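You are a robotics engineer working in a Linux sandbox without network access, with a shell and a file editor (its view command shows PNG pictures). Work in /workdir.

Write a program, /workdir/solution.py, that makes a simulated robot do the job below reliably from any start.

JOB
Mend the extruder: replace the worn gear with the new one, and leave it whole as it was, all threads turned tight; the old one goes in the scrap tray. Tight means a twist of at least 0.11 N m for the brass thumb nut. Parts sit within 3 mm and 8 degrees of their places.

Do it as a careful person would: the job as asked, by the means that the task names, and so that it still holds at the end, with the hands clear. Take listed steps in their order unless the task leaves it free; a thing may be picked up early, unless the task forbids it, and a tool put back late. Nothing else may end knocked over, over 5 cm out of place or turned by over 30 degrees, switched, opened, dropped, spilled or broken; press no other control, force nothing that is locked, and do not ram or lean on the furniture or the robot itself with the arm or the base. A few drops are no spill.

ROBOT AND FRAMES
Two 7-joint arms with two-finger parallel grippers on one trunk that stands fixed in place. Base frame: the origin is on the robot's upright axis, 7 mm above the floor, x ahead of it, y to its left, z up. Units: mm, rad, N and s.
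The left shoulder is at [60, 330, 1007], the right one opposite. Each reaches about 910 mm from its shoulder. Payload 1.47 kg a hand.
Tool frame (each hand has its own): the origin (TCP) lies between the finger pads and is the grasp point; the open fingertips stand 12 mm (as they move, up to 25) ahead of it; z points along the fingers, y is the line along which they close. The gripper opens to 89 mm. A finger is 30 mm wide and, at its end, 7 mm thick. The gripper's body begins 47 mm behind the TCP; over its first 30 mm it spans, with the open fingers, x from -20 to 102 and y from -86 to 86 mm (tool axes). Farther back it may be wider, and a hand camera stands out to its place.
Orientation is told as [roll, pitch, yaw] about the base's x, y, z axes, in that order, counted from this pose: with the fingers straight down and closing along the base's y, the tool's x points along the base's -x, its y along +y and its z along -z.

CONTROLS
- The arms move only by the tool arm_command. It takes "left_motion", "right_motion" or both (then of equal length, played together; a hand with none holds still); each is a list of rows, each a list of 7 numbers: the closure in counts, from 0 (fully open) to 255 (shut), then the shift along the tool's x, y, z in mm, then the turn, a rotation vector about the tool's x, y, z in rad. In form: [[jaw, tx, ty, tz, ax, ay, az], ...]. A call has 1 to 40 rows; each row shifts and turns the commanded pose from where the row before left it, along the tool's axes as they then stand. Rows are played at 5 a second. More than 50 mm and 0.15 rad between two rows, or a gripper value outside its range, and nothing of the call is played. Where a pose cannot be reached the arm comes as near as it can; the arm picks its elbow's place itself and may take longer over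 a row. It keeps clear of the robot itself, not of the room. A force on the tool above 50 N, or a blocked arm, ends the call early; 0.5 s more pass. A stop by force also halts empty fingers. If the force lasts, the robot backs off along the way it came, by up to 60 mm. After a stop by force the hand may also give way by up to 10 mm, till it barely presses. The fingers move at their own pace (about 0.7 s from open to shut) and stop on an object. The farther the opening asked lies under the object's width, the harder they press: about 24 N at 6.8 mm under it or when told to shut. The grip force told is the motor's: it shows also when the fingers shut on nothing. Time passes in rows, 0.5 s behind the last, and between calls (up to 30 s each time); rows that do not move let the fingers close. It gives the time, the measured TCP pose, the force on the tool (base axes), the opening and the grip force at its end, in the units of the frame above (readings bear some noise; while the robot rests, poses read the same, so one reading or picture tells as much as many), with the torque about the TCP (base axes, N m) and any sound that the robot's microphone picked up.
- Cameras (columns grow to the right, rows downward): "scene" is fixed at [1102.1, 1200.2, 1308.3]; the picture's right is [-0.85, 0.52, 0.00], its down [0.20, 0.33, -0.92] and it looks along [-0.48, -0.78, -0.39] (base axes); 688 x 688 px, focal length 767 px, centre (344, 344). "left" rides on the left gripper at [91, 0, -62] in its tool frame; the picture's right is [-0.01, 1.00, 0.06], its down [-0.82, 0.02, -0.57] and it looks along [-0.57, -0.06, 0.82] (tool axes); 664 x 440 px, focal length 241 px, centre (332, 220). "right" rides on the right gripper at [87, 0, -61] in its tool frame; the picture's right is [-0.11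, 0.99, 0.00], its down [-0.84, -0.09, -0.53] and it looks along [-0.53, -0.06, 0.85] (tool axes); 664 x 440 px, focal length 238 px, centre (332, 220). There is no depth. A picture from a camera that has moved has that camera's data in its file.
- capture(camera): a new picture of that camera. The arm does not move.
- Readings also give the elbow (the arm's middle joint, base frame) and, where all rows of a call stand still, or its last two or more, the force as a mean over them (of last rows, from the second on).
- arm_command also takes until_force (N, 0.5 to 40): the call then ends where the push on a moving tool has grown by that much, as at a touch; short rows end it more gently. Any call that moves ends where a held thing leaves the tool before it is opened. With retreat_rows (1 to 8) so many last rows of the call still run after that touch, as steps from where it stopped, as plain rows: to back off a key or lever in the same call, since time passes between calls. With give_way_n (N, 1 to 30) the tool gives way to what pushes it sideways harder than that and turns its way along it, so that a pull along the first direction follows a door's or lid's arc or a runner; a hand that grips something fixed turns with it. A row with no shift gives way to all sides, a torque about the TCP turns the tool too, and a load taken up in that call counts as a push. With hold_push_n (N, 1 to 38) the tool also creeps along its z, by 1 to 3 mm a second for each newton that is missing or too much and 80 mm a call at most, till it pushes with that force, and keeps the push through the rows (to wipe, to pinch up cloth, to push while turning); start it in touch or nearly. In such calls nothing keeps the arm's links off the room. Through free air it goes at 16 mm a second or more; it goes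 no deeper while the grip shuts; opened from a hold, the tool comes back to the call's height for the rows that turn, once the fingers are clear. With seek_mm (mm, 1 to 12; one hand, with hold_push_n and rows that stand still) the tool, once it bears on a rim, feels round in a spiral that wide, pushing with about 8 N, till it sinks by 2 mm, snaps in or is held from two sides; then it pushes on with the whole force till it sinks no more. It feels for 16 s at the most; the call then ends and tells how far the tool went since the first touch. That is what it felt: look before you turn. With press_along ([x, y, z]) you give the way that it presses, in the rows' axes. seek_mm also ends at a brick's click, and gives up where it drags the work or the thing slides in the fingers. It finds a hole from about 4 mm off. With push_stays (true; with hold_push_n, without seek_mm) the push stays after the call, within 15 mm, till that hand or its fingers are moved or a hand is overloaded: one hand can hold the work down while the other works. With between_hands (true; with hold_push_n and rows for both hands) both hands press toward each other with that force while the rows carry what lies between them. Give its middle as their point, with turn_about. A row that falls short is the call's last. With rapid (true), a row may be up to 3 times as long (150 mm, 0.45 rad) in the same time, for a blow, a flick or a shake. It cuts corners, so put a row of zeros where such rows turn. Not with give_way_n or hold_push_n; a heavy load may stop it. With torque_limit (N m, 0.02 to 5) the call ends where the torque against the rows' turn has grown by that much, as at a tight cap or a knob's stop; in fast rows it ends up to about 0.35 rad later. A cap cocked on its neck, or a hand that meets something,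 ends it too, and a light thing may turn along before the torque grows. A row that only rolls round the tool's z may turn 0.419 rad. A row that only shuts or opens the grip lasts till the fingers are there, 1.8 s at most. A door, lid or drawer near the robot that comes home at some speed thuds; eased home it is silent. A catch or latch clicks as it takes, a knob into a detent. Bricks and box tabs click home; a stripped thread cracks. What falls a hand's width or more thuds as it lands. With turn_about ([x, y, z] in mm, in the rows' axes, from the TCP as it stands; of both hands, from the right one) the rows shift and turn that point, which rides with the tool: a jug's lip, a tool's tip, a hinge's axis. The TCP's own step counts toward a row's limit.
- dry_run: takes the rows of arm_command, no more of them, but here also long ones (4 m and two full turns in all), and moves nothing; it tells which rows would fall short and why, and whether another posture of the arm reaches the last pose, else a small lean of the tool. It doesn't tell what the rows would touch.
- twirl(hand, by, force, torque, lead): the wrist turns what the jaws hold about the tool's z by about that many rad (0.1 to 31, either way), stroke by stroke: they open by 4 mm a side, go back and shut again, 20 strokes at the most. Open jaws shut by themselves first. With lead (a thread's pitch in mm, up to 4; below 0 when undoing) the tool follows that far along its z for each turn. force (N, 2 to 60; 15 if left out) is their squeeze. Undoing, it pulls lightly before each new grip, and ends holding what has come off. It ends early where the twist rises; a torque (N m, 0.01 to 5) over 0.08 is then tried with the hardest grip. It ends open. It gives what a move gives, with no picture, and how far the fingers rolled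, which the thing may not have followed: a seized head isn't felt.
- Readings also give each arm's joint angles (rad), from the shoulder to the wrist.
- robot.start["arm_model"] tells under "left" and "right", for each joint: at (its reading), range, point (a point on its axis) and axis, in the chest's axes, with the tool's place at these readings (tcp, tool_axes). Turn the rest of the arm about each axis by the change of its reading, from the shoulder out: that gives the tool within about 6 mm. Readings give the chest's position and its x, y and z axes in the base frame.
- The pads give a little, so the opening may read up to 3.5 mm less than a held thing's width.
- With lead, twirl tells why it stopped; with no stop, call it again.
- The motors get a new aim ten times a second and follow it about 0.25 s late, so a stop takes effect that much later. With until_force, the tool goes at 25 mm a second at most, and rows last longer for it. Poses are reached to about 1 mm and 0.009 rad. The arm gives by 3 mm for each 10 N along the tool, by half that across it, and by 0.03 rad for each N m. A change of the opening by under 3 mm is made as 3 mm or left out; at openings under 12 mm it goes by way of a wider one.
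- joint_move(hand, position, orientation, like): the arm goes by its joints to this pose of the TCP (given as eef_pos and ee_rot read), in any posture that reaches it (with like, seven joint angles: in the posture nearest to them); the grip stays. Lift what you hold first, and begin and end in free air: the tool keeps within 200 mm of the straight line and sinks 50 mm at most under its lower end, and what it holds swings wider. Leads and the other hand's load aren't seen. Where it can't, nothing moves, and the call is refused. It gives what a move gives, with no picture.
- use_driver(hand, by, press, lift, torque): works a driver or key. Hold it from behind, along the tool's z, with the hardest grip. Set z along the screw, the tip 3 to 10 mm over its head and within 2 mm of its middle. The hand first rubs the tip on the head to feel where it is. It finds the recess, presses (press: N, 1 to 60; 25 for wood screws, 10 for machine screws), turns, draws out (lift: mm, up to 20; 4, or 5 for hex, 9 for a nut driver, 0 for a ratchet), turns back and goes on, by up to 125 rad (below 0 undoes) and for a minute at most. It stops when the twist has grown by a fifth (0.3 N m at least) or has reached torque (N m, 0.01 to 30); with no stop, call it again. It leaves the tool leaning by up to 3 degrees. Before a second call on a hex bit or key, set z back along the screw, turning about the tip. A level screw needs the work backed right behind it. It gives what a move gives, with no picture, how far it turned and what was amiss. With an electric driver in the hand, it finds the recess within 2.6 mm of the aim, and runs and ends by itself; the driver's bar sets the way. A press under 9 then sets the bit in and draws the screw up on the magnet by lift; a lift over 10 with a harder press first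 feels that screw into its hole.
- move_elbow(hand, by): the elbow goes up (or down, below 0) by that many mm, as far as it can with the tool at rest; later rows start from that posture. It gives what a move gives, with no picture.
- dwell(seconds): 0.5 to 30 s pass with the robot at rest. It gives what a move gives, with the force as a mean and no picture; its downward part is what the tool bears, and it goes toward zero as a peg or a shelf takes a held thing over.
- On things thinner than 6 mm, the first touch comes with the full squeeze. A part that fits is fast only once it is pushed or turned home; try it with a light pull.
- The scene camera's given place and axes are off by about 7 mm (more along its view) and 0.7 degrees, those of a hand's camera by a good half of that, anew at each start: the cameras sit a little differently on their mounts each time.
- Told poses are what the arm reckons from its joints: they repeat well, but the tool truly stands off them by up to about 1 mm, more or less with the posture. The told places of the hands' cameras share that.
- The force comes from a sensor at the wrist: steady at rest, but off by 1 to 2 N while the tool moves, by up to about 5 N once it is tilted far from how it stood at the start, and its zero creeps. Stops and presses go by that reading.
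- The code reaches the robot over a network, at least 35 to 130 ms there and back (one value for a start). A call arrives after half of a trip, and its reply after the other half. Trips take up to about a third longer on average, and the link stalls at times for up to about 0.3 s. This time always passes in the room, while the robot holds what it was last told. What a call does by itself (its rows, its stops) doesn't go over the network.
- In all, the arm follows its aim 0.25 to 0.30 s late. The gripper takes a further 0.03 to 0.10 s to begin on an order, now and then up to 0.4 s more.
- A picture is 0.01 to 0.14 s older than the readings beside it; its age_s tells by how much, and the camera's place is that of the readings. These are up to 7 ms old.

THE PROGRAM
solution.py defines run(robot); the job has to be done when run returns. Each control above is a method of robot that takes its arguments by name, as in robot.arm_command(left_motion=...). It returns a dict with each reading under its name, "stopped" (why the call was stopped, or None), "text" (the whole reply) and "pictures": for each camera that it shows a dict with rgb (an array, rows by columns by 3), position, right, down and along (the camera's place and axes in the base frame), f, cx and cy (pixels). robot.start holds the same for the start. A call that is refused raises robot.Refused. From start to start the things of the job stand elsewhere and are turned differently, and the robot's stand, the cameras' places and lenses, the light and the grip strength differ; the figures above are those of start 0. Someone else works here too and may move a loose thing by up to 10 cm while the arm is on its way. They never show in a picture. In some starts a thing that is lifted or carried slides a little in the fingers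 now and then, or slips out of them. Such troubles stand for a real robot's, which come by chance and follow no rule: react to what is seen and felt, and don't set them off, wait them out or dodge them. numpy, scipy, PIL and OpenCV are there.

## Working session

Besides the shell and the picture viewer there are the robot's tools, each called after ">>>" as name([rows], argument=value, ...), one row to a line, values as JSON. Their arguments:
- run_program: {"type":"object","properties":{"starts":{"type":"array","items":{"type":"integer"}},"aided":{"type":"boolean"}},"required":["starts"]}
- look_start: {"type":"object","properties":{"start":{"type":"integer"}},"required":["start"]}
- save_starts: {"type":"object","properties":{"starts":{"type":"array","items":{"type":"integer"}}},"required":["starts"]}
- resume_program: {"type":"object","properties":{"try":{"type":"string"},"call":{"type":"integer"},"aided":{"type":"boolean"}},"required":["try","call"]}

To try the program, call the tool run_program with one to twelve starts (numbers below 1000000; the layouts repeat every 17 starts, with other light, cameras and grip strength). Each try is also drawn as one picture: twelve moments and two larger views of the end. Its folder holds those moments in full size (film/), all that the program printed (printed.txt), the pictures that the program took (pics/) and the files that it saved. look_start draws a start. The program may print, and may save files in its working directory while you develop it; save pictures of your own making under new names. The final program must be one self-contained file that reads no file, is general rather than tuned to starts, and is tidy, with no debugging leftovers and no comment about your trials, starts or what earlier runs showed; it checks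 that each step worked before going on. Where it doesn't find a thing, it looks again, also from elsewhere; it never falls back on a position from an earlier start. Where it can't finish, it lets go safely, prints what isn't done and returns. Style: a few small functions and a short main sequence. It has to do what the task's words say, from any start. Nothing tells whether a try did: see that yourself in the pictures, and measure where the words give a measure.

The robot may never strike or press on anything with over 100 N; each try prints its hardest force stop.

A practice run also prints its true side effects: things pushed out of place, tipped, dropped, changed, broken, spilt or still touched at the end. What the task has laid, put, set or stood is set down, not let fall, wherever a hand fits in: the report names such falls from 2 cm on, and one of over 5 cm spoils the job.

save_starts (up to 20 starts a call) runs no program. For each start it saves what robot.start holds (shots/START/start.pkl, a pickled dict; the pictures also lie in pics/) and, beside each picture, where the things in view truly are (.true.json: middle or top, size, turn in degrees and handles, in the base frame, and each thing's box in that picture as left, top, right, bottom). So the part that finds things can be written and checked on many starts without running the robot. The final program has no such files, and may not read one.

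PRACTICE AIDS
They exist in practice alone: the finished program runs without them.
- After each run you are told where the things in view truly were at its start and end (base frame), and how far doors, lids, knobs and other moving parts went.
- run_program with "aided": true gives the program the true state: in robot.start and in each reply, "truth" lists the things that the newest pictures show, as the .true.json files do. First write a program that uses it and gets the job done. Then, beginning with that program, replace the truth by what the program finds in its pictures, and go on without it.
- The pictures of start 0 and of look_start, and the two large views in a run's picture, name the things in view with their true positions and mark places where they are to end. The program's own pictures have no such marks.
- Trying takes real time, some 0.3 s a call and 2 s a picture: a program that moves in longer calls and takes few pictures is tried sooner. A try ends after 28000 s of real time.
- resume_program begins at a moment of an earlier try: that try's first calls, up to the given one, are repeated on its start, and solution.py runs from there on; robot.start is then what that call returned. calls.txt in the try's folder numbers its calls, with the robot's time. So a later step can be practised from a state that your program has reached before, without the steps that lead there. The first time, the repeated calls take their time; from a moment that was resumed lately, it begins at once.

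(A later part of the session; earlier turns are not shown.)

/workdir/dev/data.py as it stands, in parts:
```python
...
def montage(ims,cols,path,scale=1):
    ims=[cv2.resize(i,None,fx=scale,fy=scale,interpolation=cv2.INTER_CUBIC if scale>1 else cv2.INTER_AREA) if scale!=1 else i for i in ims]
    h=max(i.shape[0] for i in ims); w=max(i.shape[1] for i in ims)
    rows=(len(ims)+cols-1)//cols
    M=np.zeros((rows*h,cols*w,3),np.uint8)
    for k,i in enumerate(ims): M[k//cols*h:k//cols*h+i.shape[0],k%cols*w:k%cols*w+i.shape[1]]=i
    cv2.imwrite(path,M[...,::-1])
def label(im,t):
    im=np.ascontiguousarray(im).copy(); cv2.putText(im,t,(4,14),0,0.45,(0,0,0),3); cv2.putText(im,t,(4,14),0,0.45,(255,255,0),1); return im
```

View /workdir/runs/037_start1008/film.png

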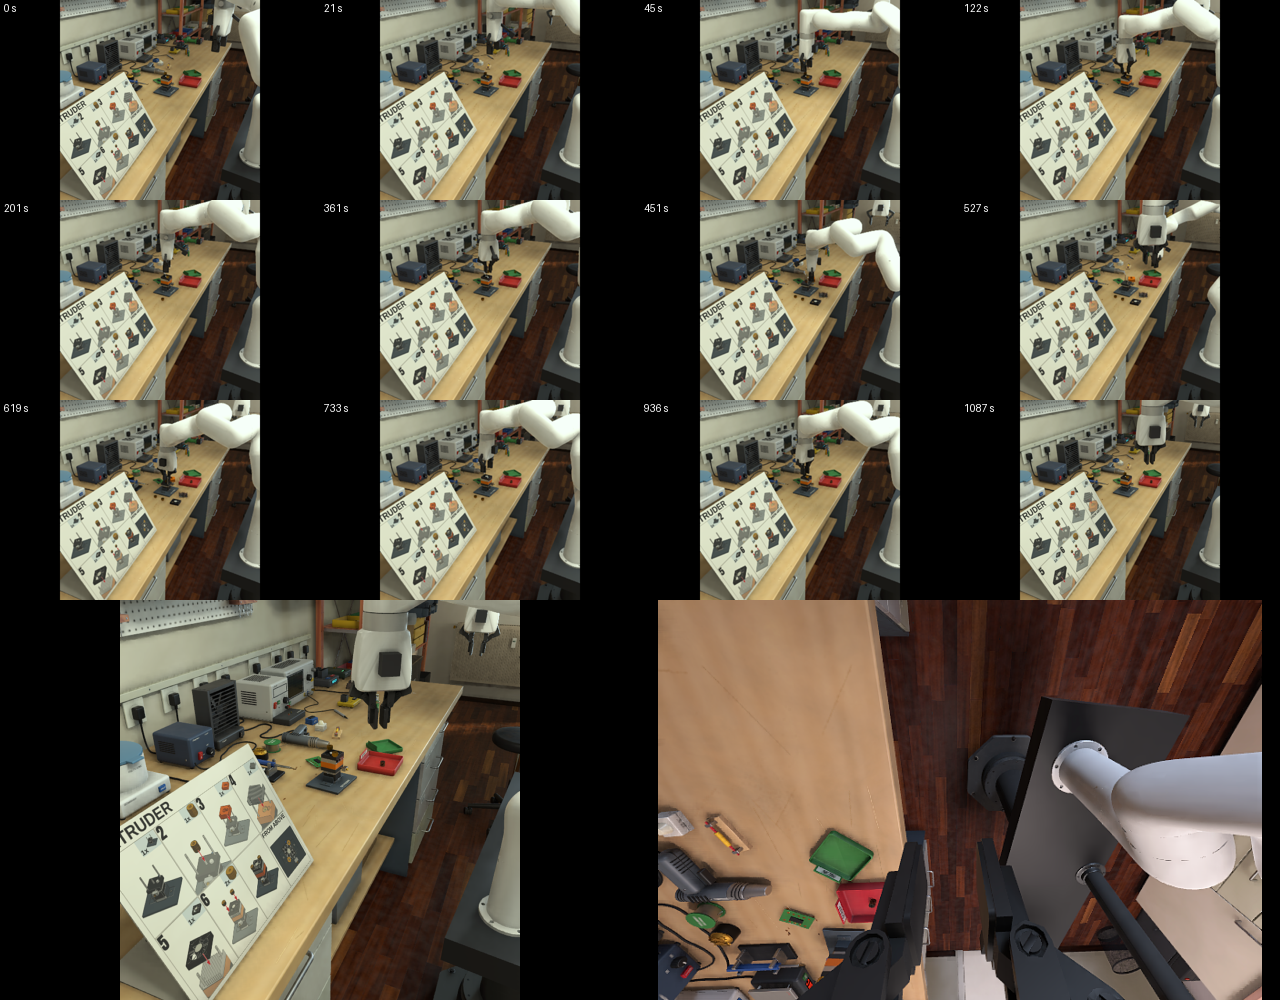

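>>> run_program(starts=[1012,1013,1014,1015,1016,1017,1018,1019,1020,1021,1022,1023])

```text
start 1012: the program ran to its end; ended at 1128 s after 339 calls; force stops 0; side effects: none; picture: runs/038_start1012/film.png
truly, at the start (base frame, mm): extruder middle [592.0, 210.0, 907.0], turned -159.0 degrees; new gear middle [571.0, 7.0, 865.0], turned -69.0 degrees; gear cover middle [592.0, 210.0, 922.0], turned -159.0 degrees; finned cooler middle [592.0, 210.0, 936.0], turned -159.0 degrees; cooling fan middle [592.0, 210.0, 948.0], turned -159.0 degrees; brass thumb nut middle [603.0, 235.0, 960.0], turned -159.0 degrees; brass thumb nut middle [581.0, 186.0, 960.0], turned -159.0 degrees; scrap tray top [537.0, -213.0, 858.0], turned -140.0 degrees; spares tray middle [576.0, -10.0, 868.0], turned -106.0 degrees
truly, at the end (base frame, mm): extruder middle [589.0, 211.0, 907.0], turned -157.0 degrees; gear cover middle [589.0, 211.0, 922.0], turned -158.0 degrees; finned cooler middle [589.0, 211.0, 936.0], turned -158.0 degrees; cooling fan middle [588.0, 211.0, 948.0], turned -156.0 degrees; brass thumb nut middle [599.0, 236.0, 960.0], turned 166.0 degrees; brass thumb nut middle [579.0, 186.0, 960.0], turned -38.0 degrees; worn gear middle [533.0, -215.0, 865.0], turned 124.0 degrees; scrap tray top [537.0, -213.0, 858.0], turned -140.0 degrees; scrap tray middle [537.0, -213.0, 873.0], turned -140.0 degrees; rechargeable battery middle [658.0, -502.0, 878.0], turned -33.0 degrees; extruder leaflet middle [599.0, 694.0, 989.0], turned -94.0 degrees
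truly, parts that move: reflow hot plate start key slides from 0 (shut) to 3 (open) mm: -0 at the start, -0 to -0 on the way, -0 at the end; brass wool slides from 0 (shut) to 10 (open) mm: -0 at the start, -0 to -0 on the way, -0 at the end; hot air gun trigger slides from 0 (shut) to 9 (open) mm: -0 at the start, -0 to -0 on the way, -0 at the end

start 1013: the program ran to its end; ended at 1196 s after 339 calls; force stops 0; side effects: none; picture: runs/038_start1013/film.png
truly, at the start (base frame, mm): 
truly, at the end (base frame, mm): extruder middle [492.0, 266.0, 911.0], turned -111.0 degrees; gear cover middle [491.0, 266.0, 925.0], turned -111.0 degrees; finned cooler middle [492.0, 266.0, 939.0], turned -110.0 degrees; cooling fan middle [492.0, 267.0, 951.0], turned -111.0 degrees; brass thumb nut middle [481.0, 290.0, 962.0], turned -32.0 degrees; brass thumb nut middle [503.0, 242.0, 962.0], turned -95.0 degrees; worn gear middle [568.0, -21.0, 870.0], turned 175.0 degrees; scrap tray top [575.0, -23.0, 863.0], turned -110.0 degrees; extruder leaflet middle [502.0, 643.0, 984.0], turned -88.0 degrees; pasted board middle [663.0, 465.0, 861.0], turned -118.0 degrees
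truly, parts that move: reflow hot plate start key slides from 0 (shut) to 3 (open) mm: -0 at the start, -0 to -0 on the way, -0 at the end; brass wool slides from 0 (shut) to 10 (open) mm: -0 at the start, -0 to -0 on the way, -0 at the end

start 1014: the program ran to its end; ended at 1152 s after 340 calls; force stops 0; side effects: none; picture: runs/038_start1014/film.png
truly, at the start (base frame, mm): extruder middle [642.0, 342.0, 918.0], turned -18.0 degrees; new gear middle [663.0, 130.0, 878.0], turned 5.0 degrees; gear cover middle [642.0, 342.0, 932.0], turned -18.0 degrees; finned cooler middle [642.0, 342.0, 946.0], turned -18.0 degrees; cooling fan middle [642.0, 342.0, 957.0], turned -18.0 degrees; brass thumb nut middle [620.0, 330.0, 969.0], turned -173.0 degrees; brass thumb nut middle [665.0, 354.0, 969.0], turned -74.0 degrees; scrap tray top [700.0, -38.0, 871.0], turned -128.0 degrees; scrap tray middle [700.0, -38.0, 888.0], turned -128.0 degrees; spares tray middle [675.0, 129.0, 881.0], turned -82.0 degrees
truly, at the end (base frame, mm): extruder middle [642.0, 342.0, 918.0], turned -16.0 degrees; gear cover middle [642.0, 342.0, 932.0], turned -17.0 degrees; finned cooler middle [642.0, 342.0, 946.0], turned -16.0 degrees; cooling fan middle [641.0, 343.0, 957.0], turned -16.0 degrees; brass thumb nut middle [619.0, 330.0, 968.0], turned 134.0 degrees; brass thumb nut middle [664.0, 354.0, 968.0], turned 43.0 degrees; worn gear middle [683.0, -53.0, 878.0], turned -57.0 degrees; scrap tray top [700.0, -38.0, 871.0], turned -128.0 degrees
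truly, parts that move: reflow hot plate start key slides from 0 (shut) to 3 (open) mm: -0 at the start, -0 to -0 on the way, -0 at the end; brass wool slides from 0 (shut) to 10 (open) mm: -0 at the start, -0 to -0 on the way, -0 at the end; hot air gun trigger slides from 0 (shut) to 9 (open) mm: -0 at the start, -0 to -0 on the way, -0 at the end

start 1015: the program ran to its end; ended at 1000 s after 352 calls; force stops 0; side effects: none; picture: runs/038_start1015/film.png
truly, at the start (base frame, mm): extruder middle [621.0, 69.0, 921.0], turned -49.0 degrees; new gear middle [624.0, -247.0, 881.0], turned -154.0 degrees; gear cover middle [621.0, 69.0, 935.0], turned -49.0 degrees; finned cooler middle [621.0, 69.0, 949.0], turned -49.0 degrees; cooling fan middle [621.0, 69.0, 960.0], turned -49.0 degrees; brass thumb nut middle [595.0, 71.0, 972.0], turned -93.0 degrees; brass thumb nut middle [646.0, 68.0, 972.0], turned 108.0 degrees; scrap tray top [631.0, -90.0, 874.0], turned -74.0 degrees; scrap tray middle [631.0, -90.0, 890.0], turned -74.0 degrees; spares tray middle [627.0, -231.0, 884.0], turned -72.0 degrees
truly, at the end (base frame, mm): extruder middle [621.0, 71.0, 921.0], turned -48.0 degrees; gear cover middle [621.0, 71.0, 935.0], turned -48.0 degrees; finned cooler middle [621.0, 71.0, 949.0], turned -48.0 degrees; cooling fan middle [621.0, 71.0, 960.0], turned -48.0 degrees; brass thumb nut middle [595.0, 72.0, 971.0], turned 121.0 degrees; brass thumb nut middle [646.0, 69.0, 971.0], turned 89.0 degrees; worn gear middle [626.0, -93.0, 881.0], turned 11.0 degrees; scrap tray top [632.0, -90.0, 874.0], turned -74.0 degrees; extruder leaflet middle [562.0, 612.0, 1011.0], turned -85.0 degrees; spares tray middle [627.0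, -231.0, 884.0], turned -72.0 degrees
truly, parts that move: reflow hot plate start key slides from 0 (shut) to 3 (open) mm: -0 at the start, -0 to -0 on the way, -0 at the end; brass wool slides from 0 (shut) to 10 (open) mm: -0 at the start, -0 to -0 on the way, -0 at the end; hot air gun trigger slides from 0 (shut) to 9 (open) mm: -0 at the start, -0 to -0 on the way, -0 at the end

start 1016: the program ran to its end; ended at 1084 s after 350 calls; force stops 0; side effects: none; picture: runs/038_start1016/film.png
truly, at the start (base frame, mm): extruder middle [644.0, 309.0, 908.0], turned -177.0 degrees; new gear middle [624.0, 128.0, 867.0], turned 135.0 degrees; gear cover middle [644.0, 309.0, 922.0], turned -177.0 degrees; finned cooler middle [644.0, 309.0, 937.0], turned -177.0 degrees; cooling fan middle [644.0, 309.0, 948.0], turned -177.0 degrees; brass thumb nut middle [662.0, 329.0, 961.0], turned -62.0 degrees; brass thumb nut middle [627.0, 290.0, 961.0], turned -75.0 degrees; scrap tray top [621.0, -94.0, 859.0], turned -91.0 degrees; scrap tray middle [621.0, -94.0, 875.0], turned -91.0 degrees; spares tray middle [649.0, 113.0, 869.0], turned -58.0 degrees
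truly, at the end (base frame, mm): extruder middle [641.0, 310.0, 908.0], turned -176.0 degrees; gear cover middle [641.0, 311.0, 922.0], turned -176.0 degrees; finned cooler middle [641.0, 310.0, 937.0], turned -177.0 degrees; cooling fan middle [640.0, 310.0, 948.0], turned -176.0 degrees; brass thumb nut middle [658.0, 330.0, 960.0], turned -96.0 degrees; brass thumb nut middle [624.0, 290.0, 960.0], turned 119.0 degrees; worn gear middle [618.0, -97.0, 867.0], turned 166.0 degrees; scrap tray top [621.0, -94.0, 859.0], turned -91.0 degrees
truly, parts that move: reflow hot plate start key slides from 0 (shut) to 3 (open) mm: -0 at the start, -0 to -0 on the way, -0 at the end; brass wool slides from 0 (shut) to 10 (open) mm: -0 at the start, -0 to -0 on the way, -0 at the end; hot air gun trigger slides from 0 (shut) to 9 (open) mm: -0 at the start, -0 to -0 on the way, -0 at the end
Trying again: the new gear had to be moved clear.

start 1017: the program ran to its end; ended at 1085 s after 353 calls; force stops 0; side effects: none; picture: runs/038_start1017/film.png
truly, at the start (base frame, mm): extruder middle [546.0, 239.0, 911.0], turned -125.0 degrees; new gear middle [572.0, 6.0, 872.0], turned 75.0 degrees; gear cover middle [546.0, 239.0, 925.0], turned -125.0 degrees; finned cooler middle [546.0, 239.0, 939.0], turned -125.0 degrees; cooling fan middle [546.0, 240.0, 950.0], turned -125.0 degrees; brass thumb nut middle [541.0, 265.0, 961.0], turned -125.0 degrees; brass thumb nut middle [550.0, 214.0, 962.0], turned 126.0 degrees; scrap tray top [568.0, -164.0, 864.0], turned -104.0 degrees; spares tray middle [573.0, -15.0, 874.0], turned -103.0 degrees; scrap tray middle [568.0, -164.0, 880.0], turned -104.0 degrees
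truly, at the end (base frame, mm): extruder middle [547.0, 239.0, 911.0], turned -124.0 degrees; gear cover middle [547.0, 239.0, 925.0], turned -124.0 degrees; finned cooler middle [547.0, 239.0, 939.0], turned -124.0 degrees; cooling fan middle [546.0, 239.0, 950.0], turned -124.0 degrees; brass thumb nut middle [542.0, 264.0, 961.0], turned -50.0 degrees; brass thumb nut middle [552.0, 214.0, 961.0], turned -56.0 degrees; worn gear middle [566.0, -166.0, 872.0], turned -132.0 degrees; scrap tray top [568.0, -163.0, 864.0], turned -104.0 degrees; extruder leaflet middle [529.0, 705.0, 991.0], turned -89.0 degrees; scrap tray middle [568.0, -163.0, 880.0], turned -104.0 degrees
truly, parts that move: reflow hot plate start key slides from 0 (shut) to 3 (open) mm: -0 at the start, -0 to -0 on the way, -0 at the end; brass wool slides from 0 (shut) to 10 (open) mm: -0 at the start, -0 to -0 on the way, -0 at the end; hot air gun trigger slides from 0 (shut) to 9 (open) mm: -0 at the start, -0 to -0 on the way, -0 at the end
Trying again: the cooler slipped out of the fingers.

start 1018: the program ran to its end; ended at 1145 s after 332 calls; force stops 0; side effects: none; picture: runs/038_start1018/film.png
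truly, at the start (base frame, mm): extruder middle [694.0, 273.0, 912.0], turned -88.0 degrees; new gear middle [640.0, 65.0, 873.0], turned -102.0 degrees; gear cover middle [694.0, 273.0, 926.0], turned -88.0 degrees; finned cooler middle [694.0, 273.0, 940.0], turned -88.0 degrees; cooling fan middle [694.0, 273.0, 951.0], turned -88.0 degrees; brass thumb nut middle [676.0, 290.0, 963.0], turned 26.0 degrees; brass thumb nut middle [713.0, 255.0, 962.0], turned -88.0 degrees; scrap tray top [672.0, -191.0, 866.0], turned -104.0 degrees; spares tray middle [663.0, 58.0, 876.0], turned -85.0 degrees; scrap tray middle [672.0, -191.0, 882.0], turned -104.0 degrees
truly, at the end (base frame, mm): extruder middle [688.0, 276.0, 912.0], turned -83.0 degrees; gear cover middle [687.0, 276.0, 926.0], turned -83.0 degrees; finned cooler middle [687.0, 276.0, 940.0], turned -83.0 degrees; cooling fan middle [687.0, 277.0, 951.0], turned -83.0 degrees; brass thumb nut middle [668.0, 292.0, 962.0], turned 25.0 degrees; brass thumb nut middle [708.0, 261.0, 962.0], turned -119.0 degrees; worn gear middle [667.0, -193.0, 873.0], turned 156.0 degrees; scrap tray top [673.0, -191.0, 866.0], turned -104.0 degrees
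truly, parts that move: reflow hot plate start key slides from 0 (shut) to 3 (open) mm: -0 at the start, -0 to -0 on the way, -0 at the end; brass wool slides from 0 (shut) to 10 (open) mm: -0 at the start, -0 to -0 on the way, -0 at the end; hot air gun trigger slides from 0 (shut) to 9 (open) mm: -0 at the start, -0 to -0 on the way, -0 at the end

start 1019: the program ran to its end; ended at 1171 s after 382 calls; force stops 0; side effects: none; picture: runs/038_start1019/film.png
truly, at the start (base frame, mm): extruder middle [651.0, 221.0, 909.0], turned -37.0 degrees; new gear middle [568.0, -196.0, 868.0], turned -71.0 degrees; gear cover middle [651.0, 221.0, 923.0], turned -37.0 degrees; finned cooler middle [651.0, 221.0, 937.0], turned -37.0 degrees; cooling fan middle [651.0, 221.0, 948.0], turned -37.0 degrees; brass thumb nut middle [625.0, 218.0, 960.0], turned -37.0 degrees; brass thumb nut middle [677.0, 225.0, 960.0], turned -37.0 degrees; scrap tray top [577.0, -30.0, 860.0], turned -110.0 degrees; scrap tray middle [577.0, -30.0, 876.0], turned -110.0 degrees; spares tray middle [566.0, -179.0, 871.0], turned -114.0 degrees
truly, at the end (base frame, mm): extruder middle [649.0, 223.0, 909.0], turned -39.0 degrees; gear cover middle [650.0, 223.0, 923.0], turned -39.0 degrees; finned cooler middle [649.0, 224.0, 937.0], turned -39.0 degrees; cooling fan middle [648.0, 223.0, 948.0], turned -39.0 degrees; brass thumb nut middle [623.0, 220.0, 960.0], turned 172.0 degrees; brass thumb nut middle [675.0, 226.0, 960.0], turned -45.0 degrees; worn gear middle [570.0, -28.0, 868.0], turned 165.0 degrees; scrap tray top [577.0, -30.0, 860.0], turned -110.0 degrees; spares tray middle [566.0, -179.0, 871.0], turned -114.0 degrees
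truly, parts that move: reflow hot plate start key slides from 0 (shut) to 3 (open) mm: -0 at the start, -0 to -0 on the way, -0 at the end; brass wool slides from 0 (shut) to 10 (open) mm: -0 at the start, -0 to -0 on the way, -0 at the end; hot glue gun trigger slides from 0 (shut) to 9 (open) mm: -0 at the start, -0 to -0 on the way, -0 at the end; hot air gun trigger slides from 0 (shut) to 9 (open) mm: -0 at the start, -0 to -0 on the way, -0 at the end
Trying again: the cooler slipped out of the fingers.
Trying again: the cooler is no longer there.
Trying again: the cooler had to be moved clear.

start 1020: the program ran to its end; ended at 1009 s after 346 calls; force stops 0; side effects: none; picture: runs/038_start1020/film.png
truly, at the start (base frame, mm): extruder middle [623.0, 396.0, 907.0], turned -89.0 degrees; new gear middle [636.0, -90.0, 865.0], turned -30.0 degrees; gear cover middle [623.0, 396.0, 922.0], turned -89.0 degrees; finned cooler middle [623.0, 396.0, 936.0], turned -89.0 degrees; cooling fan middle [623.0, 396.0, 948.0], turned -89.0 degrees; brass thumb nut middle [604.0, 415.0, 961.0], turned 116.0 degrees; brass thumb nut middle [643.0, 378.0, 961.0], turned 53.0 degrees; scrap tray top [616.0, 90.0, 857.0], turned -101.0 degrees; extruder leaflet middle [600.0, 753.0, 989.0], turned -89.0 degrees; scrap tray middle [616.0, 90.0, 874.0], turned -101.0 degrees; spares tray middle [631.0, -77.0, 868.0], turned -103.0 degrees
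truly, at the end (base frame, mm): extruder middle [621.0, 397.0, 907.0], turned -87.0 degrees; gear cover middle [621.0, 398.0, 922.0], turned -87.0 degrees; finned cooler middle [621.0, 398.0, 936.0], turned -87.0 degrees; cooling fan middle [621.0, 398.0, 948.0], turned -87.0 degrees; brass thumb nut middle [601.0, 416.0, 960.0], turned 23.0 degrees; brass thumb nut middle [641.0, 379.0, 960.0], turned -57.0 degrees; worn gear middle [611.0, 89.0, 865.0], turned -174.0 degrees; scrap tray top [616.0, 89.0, 857.0], turned -101.0 degrees
truly, parts that move: reflow hot plate start key slides from 0 (shut) to 3 (open) mm: -0 at the start, -0 to -0 on the way, -0 at the end; brass wool slides from 0 (shut) to 10 (open) mm: -0 at the start, -0 to -0 on the way, -0 at the end; hot air gun trigger slides from 0 (shut) to 9 (open) mm: -0 at the start, -0 to -0 on the way, -0 at the end

start 1021: the program ran to its end; ended at 1146 s after 343 calls; force stops 0; side effects: none; picture: runs/038_start1021/film.png
truly, at the start (base frame, mm): extruder middle [573.0, 242.0, 922.0], turned -94.0 degrees; new gear middle [583.0, -117.0, 880.0], turned 140.0 degrees; gear cover middle [573.0, 242.0, 936.0], turned -94.0 degrees; finned cooler middle [573.0, 242.0, 951.0], turned -94.0 degrees; cooling fan middle [573.0, 242.0, 962.0], turned -94.0 degrees; brass thumb nut middle [556.0, 262.0, 974.0], turned -94.0 degrees; brass thumb nut middle [591.0, 221.0, 974.0], turned 66.0 degrees; scrap tray top [568.0, 60.0, 873.0], turned -96.0 degrees; scrap tray middle [568.0, 60.0, 889.0], turned -96.0 degrees; spares tray middle [593.0, -93.0, 883.0], turned -78.0 degrees
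truly, at the end (base frame, mm): extruder middle [572.0, 242.0, 922.0], turned -94.0 degrees; gear cover middle [572.0, 242.0, 936.0], turned -94.0 degrees; finned cooler middle [572.0, 243.0, 951.0], turned -94.0 degrees; cooling fan middle [572.0, 242.0, 962.0], turned -94.0 degrees; brass thumb nut middle [555.0, 262.0, 974.0], turned 29.0 degrees; brass thumb nut middle [589.0, 222.0, 974.0], turned -46.0 degrees; worn gear middle [561.0, 60.0, 880.0], turned -179.0 degrees; scrap tray top [568.0, 60.0, 873.0], turned -96.0 degrees
truly, parts that move: reflow hot plate start key slides from 0 (shut) to 3 (open) mm: -0 at the start, -0 to -0 on the way, -0 at the end; brass wool slides from 0 (shut) to 10 (open) mm: -0 at the start, -0 to -0 on the way, -0 at the end; hot air gun trigger slides from 0 (shut) to 9 (open) mm: -0 at the start, -0 to -0 on the way, -0 at the end
Trying again: the thumb nut is no longer there.

start 1022: the program ran to its end; ended at 1086 s after 364 calls; force stops 0; side effects: none; picture: runs/038_start1022/film.png
truly, at the start (base frame, mm): extruder middle [701.0, 186.0, 917.0], turned -96.0 degrees; new gear middle [627.0, -235.0, 875.0], turned -88.0 degrees; gear cover middle [701.0, 186.0, 931.0], turned -96.0 degrees; finned cooler middle [701.0, 186.0, 946.0], turned -96.0 degrees; cooling fan middle [701.0, 186.0, 957.0], turned -96.0 degrees; brass thumb nut middle [685.0, 207.0, 969.0], turned -96.0 degrees; brass thumb nut middle [718.0, 166.0, 969.0], turned -34.0 degrees; scrap tray top [658.0, -53.0, 868.0], turned -81.0 degrees; scrap tray middle [658.0, -53.0, 885.0], turned -81.0 degrees
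truly, at the end (base frame, mm): extruder middle [684.0, 194.0, 917.0], turned -94.0 degrees; gear cover middle [683.0, 194.0, 931.0], turned -94.0 degrees; finned cooler middle [683.0, 194.0, 946.0], turned -94.0 degrees; cooling fan middle [683.0, 195.0, 957.0], turned -94.0 degrees; brass thumb nut middle [666.0, 214.0, 969.0], turned 30.0 degrees; brass thumb nut middle [701.0, 174.0, 969.0], turned -70.0 degrees; worn gear middle [660.0, -53.0, 876.0], turned -110.0 degrees; scrap tray top [659.0, -53.0, 868.0], turned -81.0 degrees
truly, parts that move: brass wool slides from 0 (shut) to 10 (open) mm: -0 at the start, -0 to -0 on the way, -0 at the end; reflow hot plate start key slides from 0 (shut) to 3 (open) mm: -0 at the start, -0 to -0 on the way, -0 at the end; hot air gun trigger slides from 0 (shut) to 9 (open) mm: -0 at the start, -0 to -0 on the way, -0 at the end

start 1023: the program ran to its end; ended at 1174 s after 381 calls; force stops 0; side effects: none; picture: runs/038_start1023/film.png
truly, at the start (base frame, mm): extruder middle [619.0, 115.0, 922.0], turned -105.0 degrees; new gear middle [543.0, -65.0, 881.0], turned -125.0 degrees; gear cover middle [619.0, 115.0, 936.0], turned -105.0 degrees; finned cooler middle [619.0, 115.0, 950.0], turned -105.0 degrees; cooling fan middle [619.0, 115.0, 961.0], turned -105.0 degrees; brass thumb nut middle [606.0, 137.0, 974.0], turned 142.0 degrees; brass thumb nut middle [632.0, 92.0, 973.0], turned 151.0 degrees; scrap tray top [599.0, -230.0, 874.0], turned -86.0 degrees; spares tray middle [568.0, -48.0, 885.0], turned -63.0 degrees; scrap tray middle [599.0, -230.0, 891.0], turned -86.0 degrees
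truly, at the end (base frame, mm): extruder middle [622.0, 117.0, 922.0], turned -101.0 degrees; gear cover middle [621.0, 118.0, 936.0], turned -101.0 degrees; finned cooler middle [622.0, 118.0, 950.0], turned -101.0 degrees; cooling fan middle [621.0, 117.0, 961.0], turned -101.0 degrees; brass thumb nut middle [607.0, 139.0, 973.0], turned -29.0 degrees; brass thumb nut middle [637.0, 96.0, 973.0], turned -142.0 degrees; worn gear middle [594.0, -232.0, 882.0], turned -125.0 degrees; scrap tray top [599.0, -230.0, 874.0], turned -86.0 degrees; extruder leaflet middle [612.0, 583.0, 1011.0], turned -89.0 degrees; scrap tray middle [599.0, -230.0, 891.0], turned -86.0 degrees
truly, parts that move: reflow hot plate start key slides from 0 (shut) to 3 (open) mm: -0 at the start, -0 to -0 on the way, -0 at the end; brass wool slides from 0 (shut) to 10 (open) mm: -0 at the start, -0 to -0 on the way, -0 at the end; hot air gun trigger slides from 0 (shut) to 9 (open) mm: -0 at the start, -0 to -0 on the way, -0 at the end
Trying again: the new gear had to be moved clear.
Trying again: the cover is no longer there.
Trying again: the cover had to be moved clear.
```

```bash
cd /workdir && cmp solution.py dev/sol_037_final.py && cmp solution.py runs/038_start1023/solution.py && echo same && cat > dev/t41.py <<'E'
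import sys; sys.path.insert(0,'/workdir/dev')
from data import *
ims=[]
for d in sorted(glob.glob('/workdir/runs/03[78]_*')):
    best=None
    for f in sorted(glob.glob(d+'/pics/*_left.png')):
        im=cv2.imread(f)[...,::-1]; p=im[290:320,300:360].astype(float)+10
        s=((p[...,0]/p[...,1]>1.5)&(p[...,0]/p[...,2]>2)).mean()
        if best is None or s>=best[0] or s>0.6: best=(s,f,im)
    ims.append(label((255*(cv2.resize(best[2][100:320,220:440],None,fx=1.2,fy=1.2)/255.)**0.7).astype(np.uint8),d[-4:]+' '+best[1][-12:-9]))
montage(ims,6,'/workdir/out/gears.png',1)
E
python3 dev/t41.py; grep -c . runs/03[78]_*/printed.txt | grep -v ':0'; grep -l -E "Stopped|tight|short of" runs/03[78]_*/printed.txt; grep -n -i -E "truth|pickle|debug|trial run|start [0-9]" solution.py
```

```text
same
runs/037_start1000/printed.txt:2
runs/037_start1001/printed.txt:1
runs/037_start1004/printed.txt:1
runs/037_start1006/printed.txt:1
runs/037_start1007/printed.txt:1
runs/037_start1008/printed.txt:1
runs/037_start1009/printed.txt:1
runs/037_start1010/printed.txt:1
runs/038_start1016/printed.txt:1
runs/038_start1017/printed.txt:1
runs/038_start1019/printed.txt:3
runs/038_start1021/printed.txt:1
runs/038_start1023/printed.txt:3
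```

View /workdir/out/gears.png

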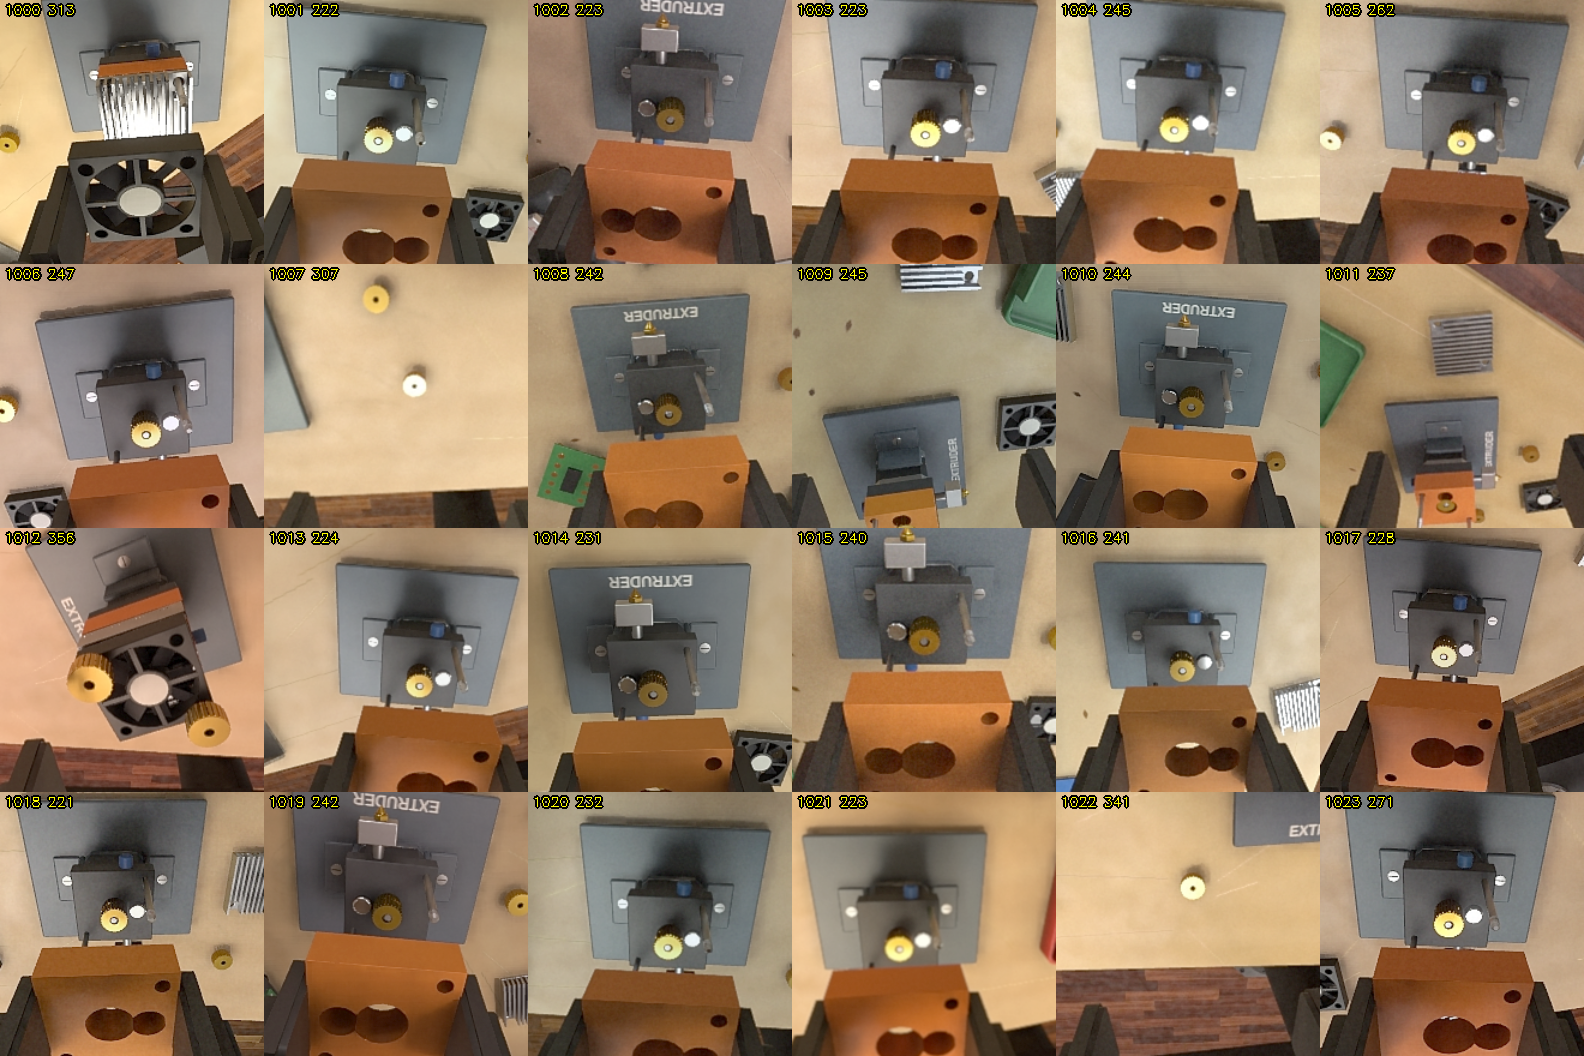

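```bash
cd /workdir && cat > dev/t42.py <<'E'
import sys; sys.path.insert(0,'/workdir/dev')
from data import *
ims=[]
for s,k in ((1000,15),(1007,15),(1009,17),(1011,15),(1012,15),(1022,15)):
    f=sorted(glob.glob(f'/workdir/runs/03[78]_start{s}/pics/*_left.png'))[-k]; im=cv2.imread(f)[...,::-1]
    ims.append(label((255*(cv2.resize(im[100:320,220:440],None,fx=1.6,fy=1.6)/255.)**0.7).astype(np.uint8),f'{s} {f[-12:-9]}'))
montage(ims,3,'/workdir/out/gears2.png',1)
E
python3 dev/t42.py
```

```text
(no output)
```

View /workdir/out/gears2.png

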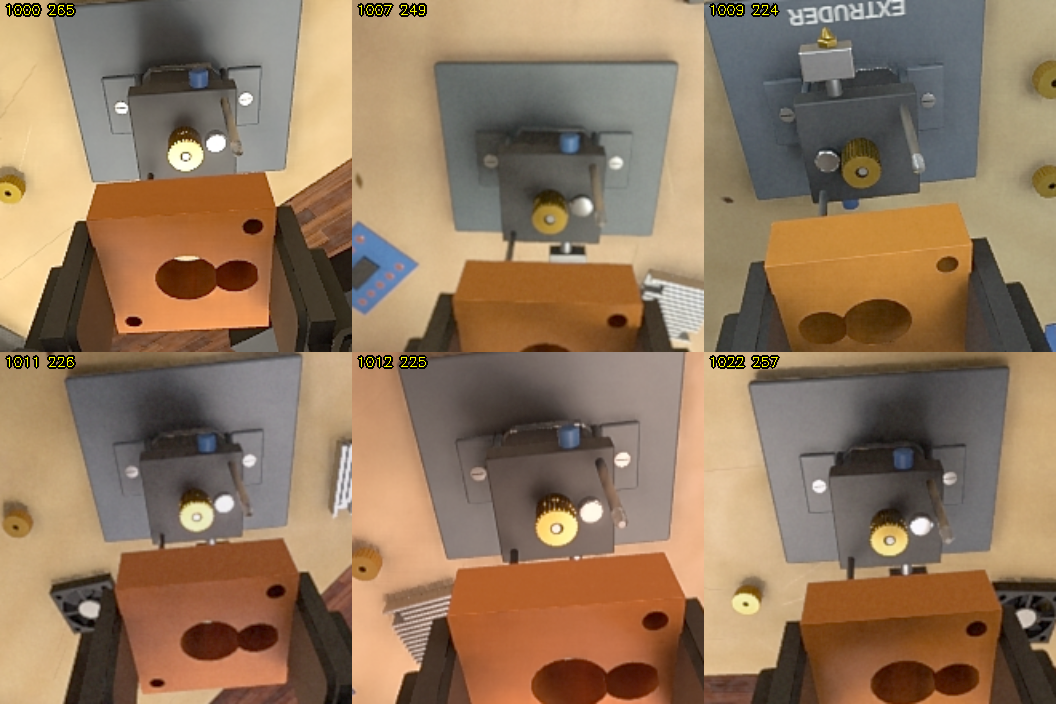

